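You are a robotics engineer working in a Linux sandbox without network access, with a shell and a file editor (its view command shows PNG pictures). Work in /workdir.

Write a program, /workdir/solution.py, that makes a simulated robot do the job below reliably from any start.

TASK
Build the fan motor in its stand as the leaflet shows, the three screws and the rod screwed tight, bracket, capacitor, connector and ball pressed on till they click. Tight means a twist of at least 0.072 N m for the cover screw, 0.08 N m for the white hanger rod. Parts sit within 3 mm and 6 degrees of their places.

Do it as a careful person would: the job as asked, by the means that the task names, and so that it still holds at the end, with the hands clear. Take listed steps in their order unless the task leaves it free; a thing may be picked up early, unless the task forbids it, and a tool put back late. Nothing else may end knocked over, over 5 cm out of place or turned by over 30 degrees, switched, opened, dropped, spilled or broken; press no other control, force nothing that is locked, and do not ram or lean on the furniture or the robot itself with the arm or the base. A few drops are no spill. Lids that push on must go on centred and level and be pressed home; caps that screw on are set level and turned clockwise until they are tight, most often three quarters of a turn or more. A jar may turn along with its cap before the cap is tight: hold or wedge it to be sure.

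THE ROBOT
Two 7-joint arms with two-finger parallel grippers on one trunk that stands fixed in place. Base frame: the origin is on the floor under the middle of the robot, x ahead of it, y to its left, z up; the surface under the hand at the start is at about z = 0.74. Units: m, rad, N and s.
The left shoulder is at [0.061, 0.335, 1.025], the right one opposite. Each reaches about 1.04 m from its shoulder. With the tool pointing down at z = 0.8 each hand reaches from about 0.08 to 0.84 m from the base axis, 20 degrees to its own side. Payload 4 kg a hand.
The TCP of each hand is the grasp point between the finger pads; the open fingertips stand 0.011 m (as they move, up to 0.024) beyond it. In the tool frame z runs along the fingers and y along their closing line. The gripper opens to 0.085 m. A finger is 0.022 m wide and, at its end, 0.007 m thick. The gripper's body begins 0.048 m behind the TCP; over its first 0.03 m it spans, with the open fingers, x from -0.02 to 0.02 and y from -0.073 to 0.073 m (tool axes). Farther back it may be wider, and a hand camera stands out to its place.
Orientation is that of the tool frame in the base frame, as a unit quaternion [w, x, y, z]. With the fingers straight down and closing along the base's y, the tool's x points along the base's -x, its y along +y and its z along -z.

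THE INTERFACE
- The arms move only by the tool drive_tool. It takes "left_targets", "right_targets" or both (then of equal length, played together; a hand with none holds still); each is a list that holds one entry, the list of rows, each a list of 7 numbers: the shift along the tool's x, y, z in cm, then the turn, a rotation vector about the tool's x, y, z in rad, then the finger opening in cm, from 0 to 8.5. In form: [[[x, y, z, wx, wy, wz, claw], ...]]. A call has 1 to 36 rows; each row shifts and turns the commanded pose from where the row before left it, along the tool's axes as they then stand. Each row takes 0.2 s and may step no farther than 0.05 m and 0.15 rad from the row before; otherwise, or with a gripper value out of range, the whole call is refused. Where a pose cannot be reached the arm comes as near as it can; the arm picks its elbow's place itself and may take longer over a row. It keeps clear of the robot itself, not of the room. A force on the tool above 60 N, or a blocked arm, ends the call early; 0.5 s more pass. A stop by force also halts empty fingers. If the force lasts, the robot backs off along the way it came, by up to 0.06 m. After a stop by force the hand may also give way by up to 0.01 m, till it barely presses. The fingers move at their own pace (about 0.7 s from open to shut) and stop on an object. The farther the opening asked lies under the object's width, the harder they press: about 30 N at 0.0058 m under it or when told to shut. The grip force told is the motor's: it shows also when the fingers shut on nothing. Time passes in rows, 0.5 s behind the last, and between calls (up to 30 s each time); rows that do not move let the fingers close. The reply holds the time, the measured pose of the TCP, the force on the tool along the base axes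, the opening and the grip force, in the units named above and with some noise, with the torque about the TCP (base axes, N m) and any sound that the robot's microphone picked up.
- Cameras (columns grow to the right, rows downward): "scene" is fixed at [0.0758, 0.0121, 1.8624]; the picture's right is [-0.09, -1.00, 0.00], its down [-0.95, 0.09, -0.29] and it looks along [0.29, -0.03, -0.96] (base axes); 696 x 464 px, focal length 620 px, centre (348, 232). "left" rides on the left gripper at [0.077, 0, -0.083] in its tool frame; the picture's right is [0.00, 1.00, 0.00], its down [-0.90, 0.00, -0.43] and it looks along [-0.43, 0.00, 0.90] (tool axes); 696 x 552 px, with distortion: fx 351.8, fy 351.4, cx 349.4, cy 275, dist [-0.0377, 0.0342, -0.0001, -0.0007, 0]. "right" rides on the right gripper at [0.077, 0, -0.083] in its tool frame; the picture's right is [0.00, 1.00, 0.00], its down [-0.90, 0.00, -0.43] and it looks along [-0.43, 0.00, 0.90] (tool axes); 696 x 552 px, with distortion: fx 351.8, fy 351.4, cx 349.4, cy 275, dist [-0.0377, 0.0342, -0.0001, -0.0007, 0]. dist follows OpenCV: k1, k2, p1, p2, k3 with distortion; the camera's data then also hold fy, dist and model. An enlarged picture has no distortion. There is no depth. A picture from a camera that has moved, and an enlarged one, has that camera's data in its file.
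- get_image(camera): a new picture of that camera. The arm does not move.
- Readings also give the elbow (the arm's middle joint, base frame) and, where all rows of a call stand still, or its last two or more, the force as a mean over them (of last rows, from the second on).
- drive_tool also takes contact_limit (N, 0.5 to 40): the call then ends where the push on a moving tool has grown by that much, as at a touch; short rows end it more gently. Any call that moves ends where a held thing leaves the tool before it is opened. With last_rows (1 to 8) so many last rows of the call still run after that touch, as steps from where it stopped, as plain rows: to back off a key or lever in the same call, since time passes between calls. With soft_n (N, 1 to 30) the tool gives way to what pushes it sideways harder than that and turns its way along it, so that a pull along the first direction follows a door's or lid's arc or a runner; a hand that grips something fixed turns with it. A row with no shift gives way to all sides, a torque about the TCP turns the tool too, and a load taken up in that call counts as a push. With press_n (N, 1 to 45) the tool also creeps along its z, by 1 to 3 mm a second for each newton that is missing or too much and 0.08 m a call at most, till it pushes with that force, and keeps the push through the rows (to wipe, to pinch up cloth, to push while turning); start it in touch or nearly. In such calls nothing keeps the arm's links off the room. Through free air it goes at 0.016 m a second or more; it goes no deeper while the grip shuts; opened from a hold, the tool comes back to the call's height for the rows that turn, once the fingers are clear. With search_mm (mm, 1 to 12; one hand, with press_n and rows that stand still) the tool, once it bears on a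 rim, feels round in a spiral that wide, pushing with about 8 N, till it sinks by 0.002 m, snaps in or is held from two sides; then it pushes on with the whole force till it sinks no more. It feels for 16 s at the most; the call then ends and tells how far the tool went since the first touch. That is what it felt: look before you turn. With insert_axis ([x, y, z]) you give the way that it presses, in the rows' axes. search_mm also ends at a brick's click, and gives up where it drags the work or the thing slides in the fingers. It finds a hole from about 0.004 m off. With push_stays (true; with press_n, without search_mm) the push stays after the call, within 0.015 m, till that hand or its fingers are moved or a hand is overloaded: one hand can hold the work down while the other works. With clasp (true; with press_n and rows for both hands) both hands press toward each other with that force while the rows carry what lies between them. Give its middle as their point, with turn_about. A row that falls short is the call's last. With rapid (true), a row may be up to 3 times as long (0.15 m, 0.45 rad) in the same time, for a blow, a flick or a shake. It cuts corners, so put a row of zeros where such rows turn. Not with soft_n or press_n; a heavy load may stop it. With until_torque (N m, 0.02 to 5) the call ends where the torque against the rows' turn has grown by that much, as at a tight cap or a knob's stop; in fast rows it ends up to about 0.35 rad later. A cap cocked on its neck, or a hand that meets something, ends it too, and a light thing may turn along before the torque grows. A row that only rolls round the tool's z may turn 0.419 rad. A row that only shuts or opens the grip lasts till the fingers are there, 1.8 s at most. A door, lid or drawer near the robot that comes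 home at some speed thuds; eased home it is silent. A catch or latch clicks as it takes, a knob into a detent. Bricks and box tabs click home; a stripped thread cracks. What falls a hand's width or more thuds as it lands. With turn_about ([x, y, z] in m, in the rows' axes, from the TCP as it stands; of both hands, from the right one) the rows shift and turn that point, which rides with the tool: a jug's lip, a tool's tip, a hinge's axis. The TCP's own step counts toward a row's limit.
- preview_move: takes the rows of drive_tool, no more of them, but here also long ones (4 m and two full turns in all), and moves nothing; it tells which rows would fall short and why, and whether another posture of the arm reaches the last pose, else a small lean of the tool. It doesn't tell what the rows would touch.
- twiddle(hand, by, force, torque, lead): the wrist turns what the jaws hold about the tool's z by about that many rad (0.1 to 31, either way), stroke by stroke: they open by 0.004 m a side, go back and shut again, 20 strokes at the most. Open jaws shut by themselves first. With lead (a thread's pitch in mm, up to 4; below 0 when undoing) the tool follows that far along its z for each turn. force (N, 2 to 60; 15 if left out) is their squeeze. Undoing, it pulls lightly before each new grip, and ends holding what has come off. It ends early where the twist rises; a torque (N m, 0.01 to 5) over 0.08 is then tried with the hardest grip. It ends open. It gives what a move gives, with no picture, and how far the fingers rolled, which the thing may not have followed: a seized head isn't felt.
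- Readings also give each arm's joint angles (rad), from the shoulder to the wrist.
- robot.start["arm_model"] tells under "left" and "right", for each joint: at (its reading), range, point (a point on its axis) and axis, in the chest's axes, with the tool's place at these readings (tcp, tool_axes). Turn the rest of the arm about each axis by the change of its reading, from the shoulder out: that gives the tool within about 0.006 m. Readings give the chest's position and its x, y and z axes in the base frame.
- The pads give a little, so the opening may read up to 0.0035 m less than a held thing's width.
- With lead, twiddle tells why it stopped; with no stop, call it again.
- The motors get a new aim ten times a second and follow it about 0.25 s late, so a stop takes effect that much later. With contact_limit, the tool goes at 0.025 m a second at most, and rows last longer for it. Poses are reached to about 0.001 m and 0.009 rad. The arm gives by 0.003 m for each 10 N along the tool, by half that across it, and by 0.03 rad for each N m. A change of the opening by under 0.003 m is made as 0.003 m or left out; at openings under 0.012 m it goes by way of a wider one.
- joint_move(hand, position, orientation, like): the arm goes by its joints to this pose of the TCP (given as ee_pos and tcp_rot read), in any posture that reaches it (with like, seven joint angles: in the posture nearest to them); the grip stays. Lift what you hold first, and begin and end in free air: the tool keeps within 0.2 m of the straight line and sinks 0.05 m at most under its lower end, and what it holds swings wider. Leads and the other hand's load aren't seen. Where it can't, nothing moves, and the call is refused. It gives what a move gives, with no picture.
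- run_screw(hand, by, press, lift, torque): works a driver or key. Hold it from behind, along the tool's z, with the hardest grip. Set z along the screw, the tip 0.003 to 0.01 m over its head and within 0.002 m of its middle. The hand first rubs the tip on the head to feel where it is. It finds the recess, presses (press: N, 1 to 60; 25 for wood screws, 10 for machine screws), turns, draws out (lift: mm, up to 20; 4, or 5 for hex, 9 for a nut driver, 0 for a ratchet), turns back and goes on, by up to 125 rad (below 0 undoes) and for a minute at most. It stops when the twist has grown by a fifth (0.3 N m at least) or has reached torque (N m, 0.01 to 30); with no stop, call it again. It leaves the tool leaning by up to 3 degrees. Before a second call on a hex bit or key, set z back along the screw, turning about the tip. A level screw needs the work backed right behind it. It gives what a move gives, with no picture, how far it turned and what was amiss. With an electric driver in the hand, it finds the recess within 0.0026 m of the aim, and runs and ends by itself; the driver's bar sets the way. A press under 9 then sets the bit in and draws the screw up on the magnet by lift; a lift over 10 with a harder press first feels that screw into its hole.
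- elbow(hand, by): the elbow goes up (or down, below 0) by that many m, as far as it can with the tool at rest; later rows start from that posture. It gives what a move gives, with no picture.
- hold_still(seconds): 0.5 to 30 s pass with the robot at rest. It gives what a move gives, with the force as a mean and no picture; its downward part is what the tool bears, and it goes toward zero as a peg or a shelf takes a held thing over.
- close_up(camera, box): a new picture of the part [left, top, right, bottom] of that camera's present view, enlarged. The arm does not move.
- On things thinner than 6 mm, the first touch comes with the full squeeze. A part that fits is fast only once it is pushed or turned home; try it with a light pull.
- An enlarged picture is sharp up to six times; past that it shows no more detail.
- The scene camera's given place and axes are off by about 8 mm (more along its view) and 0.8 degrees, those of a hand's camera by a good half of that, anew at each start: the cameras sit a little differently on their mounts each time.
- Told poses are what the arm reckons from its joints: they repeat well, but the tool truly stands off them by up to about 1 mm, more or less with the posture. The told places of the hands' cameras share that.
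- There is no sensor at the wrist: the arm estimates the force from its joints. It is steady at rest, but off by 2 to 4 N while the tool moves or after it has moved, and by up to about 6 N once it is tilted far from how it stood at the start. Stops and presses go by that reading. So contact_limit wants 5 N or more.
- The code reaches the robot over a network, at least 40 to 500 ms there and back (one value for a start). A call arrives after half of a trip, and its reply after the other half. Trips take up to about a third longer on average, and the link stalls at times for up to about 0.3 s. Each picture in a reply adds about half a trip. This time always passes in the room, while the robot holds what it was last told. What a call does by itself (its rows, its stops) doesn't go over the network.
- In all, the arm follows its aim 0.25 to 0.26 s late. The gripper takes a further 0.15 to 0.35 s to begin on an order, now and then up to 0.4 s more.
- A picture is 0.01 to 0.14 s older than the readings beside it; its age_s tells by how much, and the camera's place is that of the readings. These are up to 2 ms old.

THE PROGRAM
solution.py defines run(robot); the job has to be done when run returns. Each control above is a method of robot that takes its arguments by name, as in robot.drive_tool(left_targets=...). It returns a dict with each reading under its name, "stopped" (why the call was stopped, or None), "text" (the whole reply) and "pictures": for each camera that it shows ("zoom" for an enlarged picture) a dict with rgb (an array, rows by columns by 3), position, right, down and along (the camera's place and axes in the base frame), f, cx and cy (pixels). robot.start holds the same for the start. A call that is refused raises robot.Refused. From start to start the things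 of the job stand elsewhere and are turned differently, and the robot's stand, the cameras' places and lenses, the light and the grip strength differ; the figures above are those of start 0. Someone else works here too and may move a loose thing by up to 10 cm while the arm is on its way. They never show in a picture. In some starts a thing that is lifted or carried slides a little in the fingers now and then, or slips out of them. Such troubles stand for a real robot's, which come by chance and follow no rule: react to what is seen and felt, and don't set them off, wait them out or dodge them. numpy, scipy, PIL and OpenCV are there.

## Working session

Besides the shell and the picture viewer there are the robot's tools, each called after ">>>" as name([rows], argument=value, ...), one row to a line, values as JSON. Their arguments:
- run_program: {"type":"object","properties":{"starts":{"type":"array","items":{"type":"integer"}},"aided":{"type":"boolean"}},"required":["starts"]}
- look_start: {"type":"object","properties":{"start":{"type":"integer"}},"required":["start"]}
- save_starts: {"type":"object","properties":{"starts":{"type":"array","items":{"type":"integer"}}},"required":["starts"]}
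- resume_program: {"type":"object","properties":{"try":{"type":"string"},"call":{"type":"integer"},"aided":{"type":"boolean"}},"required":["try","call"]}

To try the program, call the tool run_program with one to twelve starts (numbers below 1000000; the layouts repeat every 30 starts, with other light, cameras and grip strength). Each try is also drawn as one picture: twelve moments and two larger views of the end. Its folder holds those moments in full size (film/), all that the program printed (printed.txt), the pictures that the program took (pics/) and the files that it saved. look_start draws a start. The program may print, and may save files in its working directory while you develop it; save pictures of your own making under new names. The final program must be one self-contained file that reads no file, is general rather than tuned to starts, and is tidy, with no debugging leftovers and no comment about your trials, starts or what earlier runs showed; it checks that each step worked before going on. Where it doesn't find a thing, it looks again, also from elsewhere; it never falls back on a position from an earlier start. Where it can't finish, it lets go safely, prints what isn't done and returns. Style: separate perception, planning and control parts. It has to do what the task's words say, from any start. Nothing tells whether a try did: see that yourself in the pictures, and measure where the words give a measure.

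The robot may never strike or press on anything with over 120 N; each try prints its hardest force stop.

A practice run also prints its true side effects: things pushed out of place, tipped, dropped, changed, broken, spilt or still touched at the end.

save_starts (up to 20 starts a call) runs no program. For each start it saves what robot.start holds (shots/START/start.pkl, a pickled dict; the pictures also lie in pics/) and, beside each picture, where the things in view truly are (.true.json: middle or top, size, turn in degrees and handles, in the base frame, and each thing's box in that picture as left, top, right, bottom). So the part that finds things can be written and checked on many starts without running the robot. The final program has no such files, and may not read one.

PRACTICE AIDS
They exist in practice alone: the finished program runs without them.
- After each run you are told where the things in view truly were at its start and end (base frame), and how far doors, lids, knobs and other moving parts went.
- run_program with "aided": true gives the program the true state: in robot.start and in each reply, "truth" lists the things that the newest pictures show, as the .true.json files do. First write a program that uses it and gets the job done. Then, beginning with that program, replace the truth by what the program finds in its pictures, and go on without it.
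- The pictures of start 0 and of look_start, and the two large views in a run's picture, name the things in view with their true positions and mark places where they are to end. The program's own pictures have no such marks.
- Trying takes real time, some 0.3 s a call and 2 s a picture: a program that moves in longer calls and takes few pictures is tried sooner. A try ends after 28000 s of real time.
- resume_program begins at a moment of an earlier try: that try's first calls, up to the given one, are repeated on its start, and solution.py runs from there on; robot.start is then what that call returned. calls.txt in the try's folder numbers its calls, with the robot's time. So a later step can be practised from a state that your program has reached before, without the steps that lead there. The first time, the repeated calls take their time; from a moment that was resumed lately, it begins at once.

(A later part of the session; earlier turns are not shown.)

```bash
cd /workdir && wc -l src/*.py && cat src/a_math.py src/b_solids.py src/c_parts.py
```

```text
   123 src/a_math.py
   206 src/b_solids.py
   164 src/c_parts.py
   442 src/d_perception.py
   503 src/e_planning.py
   173 src/f_control.py
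   624 src/g_job.py
  2235 total
import contextlib
import copy
import functools
import itertools
from collections import namedtuple

import cv2
import numpy as np
from scipy import ndimage
from scipy.optimize import least_squares
from scipy.spatial.transform import Rotation

MM = 0.001
DEG = np.pi / 180
X, Y, Z = np.eye(3)


# ======================================================================================
# Geometry
# ======================================================================================

def length(v):
    return np.sqrt(np.einsum('...i,...i', v, v))


def largest(v):
    return np.maximum(np.maximum(v[..., 0], v[..., 1]), v[..., 2])


def unit(v):
    return v / np.maximum(length(v), 1e-12)[..., None]


def turn(vector):
    """Rotation matrix of a rotation vector."""
    return cv2.Rodrigues(np.asarray(vector, float))[0]


def turn_vector(matrix):
    return Rotation.from_matrix(matrix).as_rotvec()


def orthonormal(matrix):
    left, _, right = np.linalg.svd(matrix)
    return left @ right


def wrap(angle, period=2 * np.pi):
    return (angle + period / 2) % period - period / 2


def heading(angle):
    return np.array([np.cos(angle), np.sin(angle), 0.0])


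def bearing_of(v):
    return np.arctan2(v[1], v[0])


def angle_between(a, b):
    return np.arccos(np.clip(unit(a) @ unit(b), -1, 1))


def swing(a, b):
    """The smallest rotation that takes direction a to direction b."""
    axis = np.cross(a, b)
    if length(axis) < 1e-9:
        axis = np.cross(a, X if abs(a[0]) < 0.9 else Y)
    return turn(unit(axis) * angle_between(a, b))


class Pose:
    """A rigid transform."""

    def __init__(self, p=(0, 0, 0), R=None):
        self.p = np.array(p, float)
        self.R = np.eye(3) if R is None else np.array(R, float)

    def __matmul__(self, other):
        if isinstance(other, Pose):
            return Pose(self.p + self.R @ other.p, self.R @ other.R)
        return np.asarray(other) @ self.R.T + self.p

    def inv(self):
        return Pose(-self.R.T @ self.p, self.R.T)

    def shifted(self, step):
        return Pose(self.p + step, self.R)

    def turned(self, R, about):
        return Pose(about + R @ (self.p - about), R @ self.R)

    @property
    def axis(self):
        return self.R[:, 2]

    @property
    def tilt(self):
        return angle_between(self.axis, Z)

    @property
    def yaw(self):
        return bearing_of((swing(self.axis, Z) @ self.R)[:, 0])


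def upright(p, yaw=0.0):
    return Pose(p, turn(Z * yaw))


def pointing_down(p, bearing):
    """Tool pose with the fingers straight down and the camera on the side of the bearing."""
    return Pose(p, turn(Z * bearing) @ np.diag([1.0, -1.0, -1.0]))


def leaning(tool, towards, angle, about):
    """The tool leant over about a point, so that its wrist comes towards a bearing."""
    return tool.turned(turn(heading(towards + np.pi / 2) * angle), about)


def lean_and_bearing(tool):
    """Splits a tool's orientation into its lean from straight down and its bearing."""
    lean = swing(-Z, tool.axis)
    return turn_vector(lean), bearing_of((lean.T @ tool.R)[:, 0])


# ======================================================================================
# Shapes: solids to keep clear of, edges and colours to look for (figures in mm)
# ======================================================================================

class Turned:
    """A solid of revolution about its z axis, given by its outline as (radius, height)."""

    CELL = 0.25 * MM
    STRIDES = (np.cumsum(np.minimum(0.3 * 1.35 ** np.arange(45), 6)) + 0.5) * MM

    def __init__(self, *outline, spacing=5):
        outline = np.array(outline, float) * MM
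        self.low, self.high = np.array([0, outline[:, 1].min() - 2 * MM]), outline.max(0)
        cells = (outline - self.low) / self.CELL
        inside = np.zeros(cells.max(0).astype(int)[::-1] + 9, np.uint8)
        cv2.fillPoly(inside, [np.round(cells).astype(np.int32)], 1)
        self.table = (ndimage.distance_transform_edt(1 - inside) - ndimage.distance_transform_edt(inside)).T
        self.table = (self.table + inside.T) * self.CELL
        self.skin = np.vstack([ring_points(r, z, spacing * MM) for r, z in along(outline, spacing * MM)])
        self.box = Block(*np.array([[-self.high[0], self.high[0]]] * 2 + [[self.low[1], self.high[1]]]) / MM, spacing=500)

    def distance(self, points):
        cells = np.stack([np.hypot(points[..., 0], points[..., 1]), points[..., 2] - self.low[1]], -1) / self.CELL
        near = np.clip(np.round(cells), 0, np.array(self.table.shape) - 1).astype(int)
        beyond = np.maximum(np.abs(cells - near) - 0.5, 0) * self.CELL
        here = self.table[near[..., 0], near[..., 1]]
        return np.where(here > 0, np.hypot(here, length(beyond)), here)

    def crossed(self, starts, directions, ends):
        """Which of the rays pass through it before they end."""
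        enters, leaves = self.box.passage(starts, directions)
        ray, stride = np.nonzero((self.STRIDES > enters[:, None]) & (self.STRIDES < np.minimum(leaves, ends)[:, None]))
        inside = self.distance(starts[ray] + directions[ray] * self.STRIDES[stride, None]) < -0.2 * MM
        return np.bincount(ray[inside], minlength=len(starts)) > 0


class Block:
    """A box, given by its spans along x, y and z."""

    def __init__(self, *spans, at=Pose(), spacing=5):
        spans = np.sort(np.array(spans, float)) * MM
        self.inverse, self.half = at.inv().shifted(-spans.mean(1)), np.ptp(spans, axis=1) / 2
        counts = np.ceil(2 * self.half / (spacing * MM)).astype(int) + 1
        cells = np.stack(np.meshgrid(*(np.linspace(-1, 1, n) for n in counts)), -1).reshape(-1, 3)
        self.skin = at @ (spans.mean(1) + self.half * cells[np.abs(cells).max(1) == 1])

    def distance(self, points):
        out = np.abs(self.inverse @ points) - self.half
        return length(np.maximum(out, 0)) + np.minimum(largest(out), 0)

    def passage(self, starts, directions, inset=0.0):
        """How far along each ray it enters and leaves."""
        pace = 1 / (directions @ self.inverse.R.T + 1e-12)
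        middle, half = -(self.inverse @ starts) * pace, (self.half - inset) * np.abs(pace)
        return largest(middle - half), -largest(-middle - half)

    def crossed(self, starts, directions, ends):
        enters, leaves = self.passage(starts, directions, 0.45 * MM)
        return np.maximum(enters, 0.8 * MM) < np.minimum(leaves, ends)


def tube(bore, radius, bottom, top):
    return Turned((bore, bottom), (radius, bottom), (radius, top), (bore, top))


def along(corners, spacing):
    """Points along a polyline."""
    return np.vstack([np.linspace(a, b, int(length(b - a) / spacing) + 2)
                      for a, b in zip(corners[:-1], corners[1:])])


def ring_points(radius, height, spacing):
    count = int(max(8, 2 * np.pi * radius / spacing))
    angles = (np.arange(count) + 0.5) * 2 * np.pi / count
    return np.c_[radius * np.cos(angles), radius * np.sin(angles), np.full(count, height)]


def circle(radius, height, x=0, y=0):
    """An edge, as rows of point and direction."""
    points = ring_points(radius * MM, height * MM, np.sqrt(radius) * 0.4 * MM)
    return np.c_[points + np.array([x, y, 0]) * MM, unit(np.cross(Z, points))]


def segment(start, end):
    start, end = np.array(start) * MM, np.array(end) * MM
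    points = np.linspace(start, end, int(2.5 * np.sqrt(length(end - start) / MM)) + 2)[1:-1]
    return np.c_[points, np.tile(unit(end - start), (len(points), 1))]


def frame(xs, ys, height):
    corners = [(xs[0], ys[0], height), (xs[1], ys[0], height), (xs[1], ys[1], height), (xs[0], ys[1], height)]
    return np.vstack([segment(corners[k - 1], corners[k]) for k in range(4)])


def box_edges(half_x, half_y, bottom, top):
    posts = [segment((i * half_x, j * half_y, bottom), (i * half_x, j * half_y, top)) for i in (-1, 1) for j in (-1, 1)]
    return np.vstack([frame((-half_x, half_x), (-half_y, half_y), z) for z in (bottom, top)] + posts)


def thrice(edges):
    """Edges repeated at the three ears."""
    return np.vstack([(edges.reshape(-1, 3) @ turn(Z * angle).T).reshape(-1, 6) for angle in EAR_ANGLES])


def band(height, *radii):
    return np.vstack([ring_points(r * MM, height * MM, r * MM * 0.4) for r in radii])


def spots(xs, ys, zs):
    return np.array(list(itertools.product(xs, ys, zs)), float) * MM


class Shape:
    """What a thing is like. Paints are (colour, whether it shows, where); limbs are the round
    walls (radius, height, radius, height) whose outline depends on where they are seen from."""

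    def __init__(self, name, solids, edges=(), limbs=(), paints=(), turns=0, lies=(Pose(),), leans=0, cues=(1, 0.5)):
        self.name, self.solids, self.limbs, self.paints = name, solids, limbs, paints
        self.edges = np.vstack([np.zeros((0, 6)), *edges])
        self.turns = turns      # how often it looks the same in a full turn; 0 for a round thing
        self.lies = lies        # how it may rest on a level top at height 0
        self.leans = leans * DEG    # how it typically leans when it has not come to rest flat
        self.cues = cues        # how much its edges and its paints count in telling it
        self.skin = np.vstack([solid.skin for solid in solids])
        self.middle = np.array([0, 0, (self.skin[:, 2].min() + self.skin[:, 2].max()) / 2])
        self.size = length(self.skin - self.middle).max()

    def distance(self, points):
        return np.min([solid.distance(points) for solid in self.solids], axis=0)

    def hides(self, points, eye):
        """Which of the points this shape hides from the eye."""
        directions, ends = unit(eye - points), length(eye - points) - 40 * MM
        if not np.any(length(np.cross(self.middle - points, directions)) < self.size):
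            return np.zeros(len(points), bool)
        return np.any([solid.crossed(points, directions, ends) for solid in self.solids], axis=0)

    def coat(self, pose):
        """The paints by which it is known in a pose. A thing that has fallen over shows its first colour along
        its axis, and none of that round its outline."""
        if len(self.lies) == 1 or pose.tilt < 1:
            return self.paints
        side, top = unit(np.cross(pose.R[2], Z)), 2 * self.middle[2]
        heights = np.linspace(0.1, 0.9, 6) * top
        halves = np.outer([np.abs(self.skin[np.abs(self.skin[:, 2] - z) < 3 * MM] @ side).max() for z in heights], side)
        axis, colour = np.outer(heights, Z), self.paints[0][0]
        return [(colour, True, np.vstack([axis - 0.4 * halves, axis + 0.4 * halves])),
                (colour, False, np.vstack([axis + k * (halves + 3 * MM * side) for k in (-1, 1)])),
                (colour, False, np.array([-4 * MM * Z, (top + 4 * MM) * Z]))]

    def detail(self, point, radius):
        """The same shape with only the edges near a point."""
        shape = copy.copy(self)
        shape.edges, shape.limbs = self.edges[length(self.edges[:, :3] - point) < radius], ()
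        return shape

    def outline(self, eye):
        """The edges that can be seen from the eye."""
        edges = [self.edges]
        for r0, z0, r1, z1 in self.limbs:
            facing = (r0 * MM + (r1 - r0) / (z1 - z0) * (eye[2] - z0 * MM)) / max(np.hypot(*eye[:2]), MM)
            if abs(facing) < 0.8:
                for angle in bearing_of(eye) + np.arccos(facing) * np.array([-1, 1]):
                    edges.append(segment(heading(angle) * r0 + Z * z0, heading(angle) * r1 + Z * z1))
        edges = np.vstack(edges)
        end_on = np.abs(np.sum(unit(eye - edges[:, :3]) * edges[:, 3:], axis=1)) > 0.96
        return edges[~end_on & ~self.hides(edges[:, :3], eye)]


class Thing:
    """A shape at a place."""

    def __init__(self, shape, pose, quality=1.0):
        self.shape, self.pose, self.quality = shape, pose, quality
        self.middle = pose @ shape.middle

    def skin(self):
        return self.pose @ self.shape.skin

    def distance(self, points):
        return self.shape.distance(self.pose.inv() @ points)

    def hides(self, points, eye):
        inverse = self.pose.inv()
        return self.shape.hides(inverse @ points, inverse @ eye)

    def lie(self):
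        """The way to rest that it is nearest to."""
        if self.shape.turns:
            return max(self.shape.lies, key=lambda lie: lie.R[2] @ self.pose.R[2])
        return min(self.shape.lies, key=lambda lie: abs(lie.tilt - self.pose.tilt))

    @property
    def fallen(self):
        return self.lie.tilt > 0.1

    @property
    def footing(self):
        """The frame in which it rests in that way: on the floor, if it does not lean."""
        up = self.pose.R[2]
        spin = 0 if self.shape.turns or not self.fallen else bearing_of(up) - bearing_of(self.lie.R[2])
        return self.pose @ upright((0, 0, 0), spin) @ self.lie.inv()


EAR_ANGLES = np.array([0, 120, 240]) * DEG
EAR_RADIUS = 78 * MM
BENCH_TOP = 0.74            # roughly; the stand is felt for the true heights
PLATE_HEIGHT, BOARD_HEIGHT, RIM_HEIGHT = 12 * MM, 8 * MM, 41 * MM


def ears(bottom, top):
    return [Block((66, 86.4), (-8, 8), (bottom, top), at=upright((0, 0, 0), angle)) for angle in EAR_ANGLES]


def ear_edges(hole, height):
    sides = [segment((68, y, height), (82, y, height)) for y in (-8, 8)]
    return thrice(np.vstack([circle(hole, height, x=78)] + sides))


def lying(axis, angle, height, middle):
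    """A way to rest: turned over about an axis, with its middle (mm up its own z) at that height."""
    R = turn(axis * angle * DEG)
    return Pose((height * Z - R @ Z * middle) * MM, R)


def pocket(near, far, half):
    walls = [((-half - 2, half + 2), (y, y + 2 * np.sign(y - other))) for y, other in ((near, far), (far, near))]
    walls += [((x, x + 2 * np.sign(x)), (near, far)) for x in (-half, half)]
    return [Block(xs, ys, (0, 9)) for xs, ys in walls]


LOWER_COVER = Shape(
    'lower cover',
    [Turned((0, -29), (68, -29), (68, 0), (63.1, 0), (63.1, -7), (55, -7), (44, -24), (22, -24), (22, -16),
            (18.7, -16), (18.7, -24), (0, -24)), Block((-95, 95), (-95, 95), (-41, -29))] + ears(-29, 0),
    edges=[circle(68, 0), circle(63.1, 0), ear_edges(2.06, 0)],
    paints=[('light', True, band(0, 65.5)), ('light', True, band(-24, 10, 33)), ('light', False, band(-29, 92))],
    turns=3, lies=[Pose(Z * RIM_HEIGHT)])

BEARING = Shape(
    'bearing', [tube(7.5, 17.5, 0, 11)],
    edges=[circle(14.85, 11), circle(10.3, 11)],
    paints=[('blue', True, band(11, 12.7)), ('blue', False, band(11, 5, 20))], leans=20)

RING = Shape(
    'rotor ring', [tube(51, 62, 0, 14)],
    edges=[circle(61.5, 13.8), circle(51.1, 13.8)],
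    paints=[('pale', True, band(14, 56.5)), ('pale', False, band(14, 25, 42))])

STATOR = Shape(
    'stator', [Turned((0, 0), (7.4, 0), (7.4, 8), (50, 8), (50, 26.4), (45, 30), (10, 30), (10, 33), (7.4, 33),
                      (7.4, 101), (6, 104), (0, 104))],
    edges=[circle(49.7, 26.4), circle(18, 30.4), circle(6, 104)], limbs=[(7.4, 36, 7.4, 100)],
    paints=[('copper', True, band(29, 24, 39)), ('copper', False, band(29, 14, 58)), ('pale', True, band(30, 14))],
    leans=29)

SPACER = Shape(
    'spacer', [tube(7.5, 10.8, 0, 10)],
    edges=[circle(10.55, 9.8), circle(7.75, 9.8), circle(10.7, 0.4)], limbs=[(10.75, 0.5, 10.75, 9.5)],
    paints=[('brass', True, band(10, 9.2)), ('brass', False, band(5, 17))],
    lies=[Pose(), lying(Y, 90, 10.8, 5)], leans=30)

UPPER_COVER = Shape(
    'upper cover', [Turned((11.3, 0), (67.7, 0), (67.7, 10.2), (62, 13.5), (46, 19.6), (22.5, 24), (22.5, 36.6),
                           (11.3, 36.6))] + ears(0, 10.3),
    edges=[circle(67.45, 10.2), circle(45.8, 19.6), circle(39.8, 20.6), circle(11.3, 36.6), ear_edges(2.7, 10.3)],
    paints=[('pale', True, band(16, 55, 32)), ('brass', True, band(20, 43)), ('pale', False, band(10, 80))],
    turns=3)

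SCREW = Shape(
    'screw', [Turned((0, 0), (1.9, 0), (2.3, 0.6), (2.3, 15), (4.4, 15), (4.4, 18.2), (3.6, 20), (0, 20))],
    edges=[circle(4.35, 15), circle(3.6, 20), circle(1.9, 0)], limbs=[(2.3, 1, 2.3, 15), (4.35, 15, 4.35, 18.4)],
    paints=[('steel', True, spots([0], [0], [2, 5, 8, 11, 14])), ('steel', True, band(17.5, 1.5)),
            ('steel', False, band(8, 8))],
    lies=[lying(Y, 81, 3.3, 10), Pose()], cues=(0.35, 2.5))

COLLAR = Shape(
    'collar', [tube(7.8, 10.8, 0, 18)],
    edges=[circle(10.65, 17.8), circle(8.1, 17.8), circle(10.7, 0.4)], limbs=[(10.75, 0.5, 10.75, 17.5)],
    paints=[('black', True, band(18, 9.2)), ('black', False, band(9, 19))],
    lies=[Pose(), lying(Y, 90, 10.8, 9)])

BRACKET = Shape(
    'bracket', [Block((-20, 20), (-38, 38), (0, 3)), tube(7.5, 11, 0, 14)] + pocket(17, 35, 17.6)
    + pocket(-17.5, -35, 14.6),
    edges=[circle(10.8, 14), circle(8.05, 14), frame((-19.7, 19.7), (-38, 38), 3.4), frame((-17.6, 17.6), (17, 35), 9),
           frame((-14.6, 14.6), (-35, -17.5), 9)],
    paints=[('lime', True, spots([-15, 15], [-10, 0, 10], [3])), ('lime', True, spots([-8, 8], [-26, 26], [3])),
            ('lime', False, band(3, 48))],
    turns=1)

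CAPACITOR = Shape(
    'capacitor', [Block((-17, 17), (-8, 8), (0, 26))],
    edges=[box_edges(16.8, 7.8, 0.3, 25.6)],
    paints=[('black', True, spots([-15, 0, 15], [-6, 6], [2, 24])), ('black', False, spots([-25], [0], [8, 13, 18])),
            ('black', False, spots([25], [0], [8, 13, 18]))],
    turns=2, lies=[Pose(), lying(X, 90, 8, 13)], leans=20)

CONNECTOR = Shape(
    'connector', [Block((-14, 14), (-8, 8), (0, 18))],
    edges=[box_edges(13.8, 7.8, 0.3, 17.6)] + [circle(2.2, 18, x, y) for x in (-9, 0, 9) for y in (-4, 4)],
    paints=[('blue', True, spots([-12.5, -4.5, 4.5, 12.5], [-5, 0, 5], [18])), ('blue', False, band(9, 24))],
    turns=2, lies=[Pose(), lying(X, 90, 8, 9)])

ROD = Shape(
    'rod', [Turned((7.5, 0), (14, 0), (14, 30), (10.9, 30), (10.9, 100), (9, 100), (9, 117), (7.9, 118), (0, 118),
                   (0, 25), (7.5, 25))],
    edges=[circle(7.9, 118), circle(10.9, 100), circle(14, 30), circle(14, 0)],
    limbs=[(10.9, 30, 10.9, 100), (14, 0, 14, 30)],
    paints=[('grey', True, band(height, radius)) for height, radius in ((118, 5), (60, 8), (10, 11))]
    + [('grey', False, np.vstack([band(118, 22), band(0, 28)]))],
    lies=[Pose(), lying(Y, 92.5, 12.7, 59)])

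BELL = Shape(
    'bell', [Turned((53, 0), (55, 0), (55, 8), (48.9, 43.6), (40, 52), (16, 56), (16, 70), (11.1, 70), (11.1, 52),
                    (46, 43))],
    edges=[circle(15.9, 70), circle(11.25, 70), circle(55, 0.5)], limbs=[(55, 8, 48.9, 43.6)],
    paints=[('pale', True, band(52, 25, 40)), ('pale', False, band(0, 75)), ('pale', False, band(70, 6))])

BALL = Shape(
    'ball', [Turned((9.2, 0), (17, 0), (23.4, 12), (23.4, 22), (9.2, 22))],
    edges=[circle(23.4, 22), circle(9.2, 22)],
    paints=[('black', True, band(22, 13, 20)), ('black', False, band(15, 32))])

STRIP = Shape(
    'screw strip', [Block((-12, 12), (-50, 50), (0, 7))],
    edges=[frame((-12, 12), (-50, 50), 7)] + [circle(2.8, 7, y=y) for y in (-35, 0, 35)],
    paints=[('brown', True, spots([-7, 7], ys, [7])) for ys in ([-47, -42], [42, 47])]
    + [('brown', False, spots([-20, 20], [-30, 0, 30], [0]))],
    turns=2)

DRIVER = Shape(
    'screwdriver', [Turned((0, -101), (2.7, -99), (2.7, 0), (12.5, 3), (12, 24), (16.3, 55), (17, 92), (10, 102), (0, 103)),
                    Block((2, 21), (-21, 21), (-76, -67)), Block((2, 21), (-21, 21), (50, 75))],
    edges=[circle(12, 24), circle(17, 80)], limbs=[(2.7, -90, 2.7, 0), (12.5, 4, 12, 24), (12, 24, 16.3, 55), (16.3, 55, 17, 90)],
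    paints=[('brass', True, spots([0], [-5, 5], [8, 16, 96])), ('black', True, spots([0], [-7, 7], [40, 55, 70]))],
    lies=[lying(Y, 88, 20, 0)])

LEAFLET = Shape('leaflet', [Block((0, 60), (-215, 215), (0, 300), at=Pose(R=turn(Y * 25 * DEG)), spacing=20)])

FULL_OPENING = 85 * MM
CAMERA_ON_TOOL = Pose([0.077, 0, -0.083], np.array([[0, 1, 0], [-0.9028, 0, -0.43], [-0.43, 0, 0.9028]]).T)
WRIST = Turned((0, -360), (48, -360), (48, -76), (0, -76), spacing=25)
HAND_CAMERA = Block((30, 105), (-25, 25), (-125, -68), spacing=14)


def finger_length(opening):
    """How far the fingertips stand beyond the TCP."""
    return np.interp(opening / MM, [0, 14, 20, 30, 40, 55, 70, 85], [23.8, 24.1, 24, 23.4, 22.4, 19.9, 16.1, 11]) * MM


@functools.lru_cache(None)
def gripper_shape(opening_mm):
    half, tip = opening_mm / 2, finger_length(opening_mm * MM) / MM
    span = max(64, half + 31)
    solids = [WRIST, HAND_CAMERA, Block((-20, 20), (-span, span), (-76, -48), spacing=14)]
    for side in (-1, 1):
        solids += [Block((-11, 11), (side * half, side * (half + 7.5)), (tip - 9, tip), spacing=3),
                   Block((-11, 11), (side * half, side * (half + 14.5)), (tip - 35, tip - 9), spacing=5.5),
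                   Block((-20, 20), (side * (half + 6), side * (half + 31)), (tip - 58, tip - 35), spacing=10),
                   Block((-20, 20), (side * (half + 6), side * span), (-48, tip - 58), spacing=14)]
    return Shape('gripper', solids)


def gripper(tool, opening):
    return Thing(gripper_shape(round(opening / MM)), tool)
```

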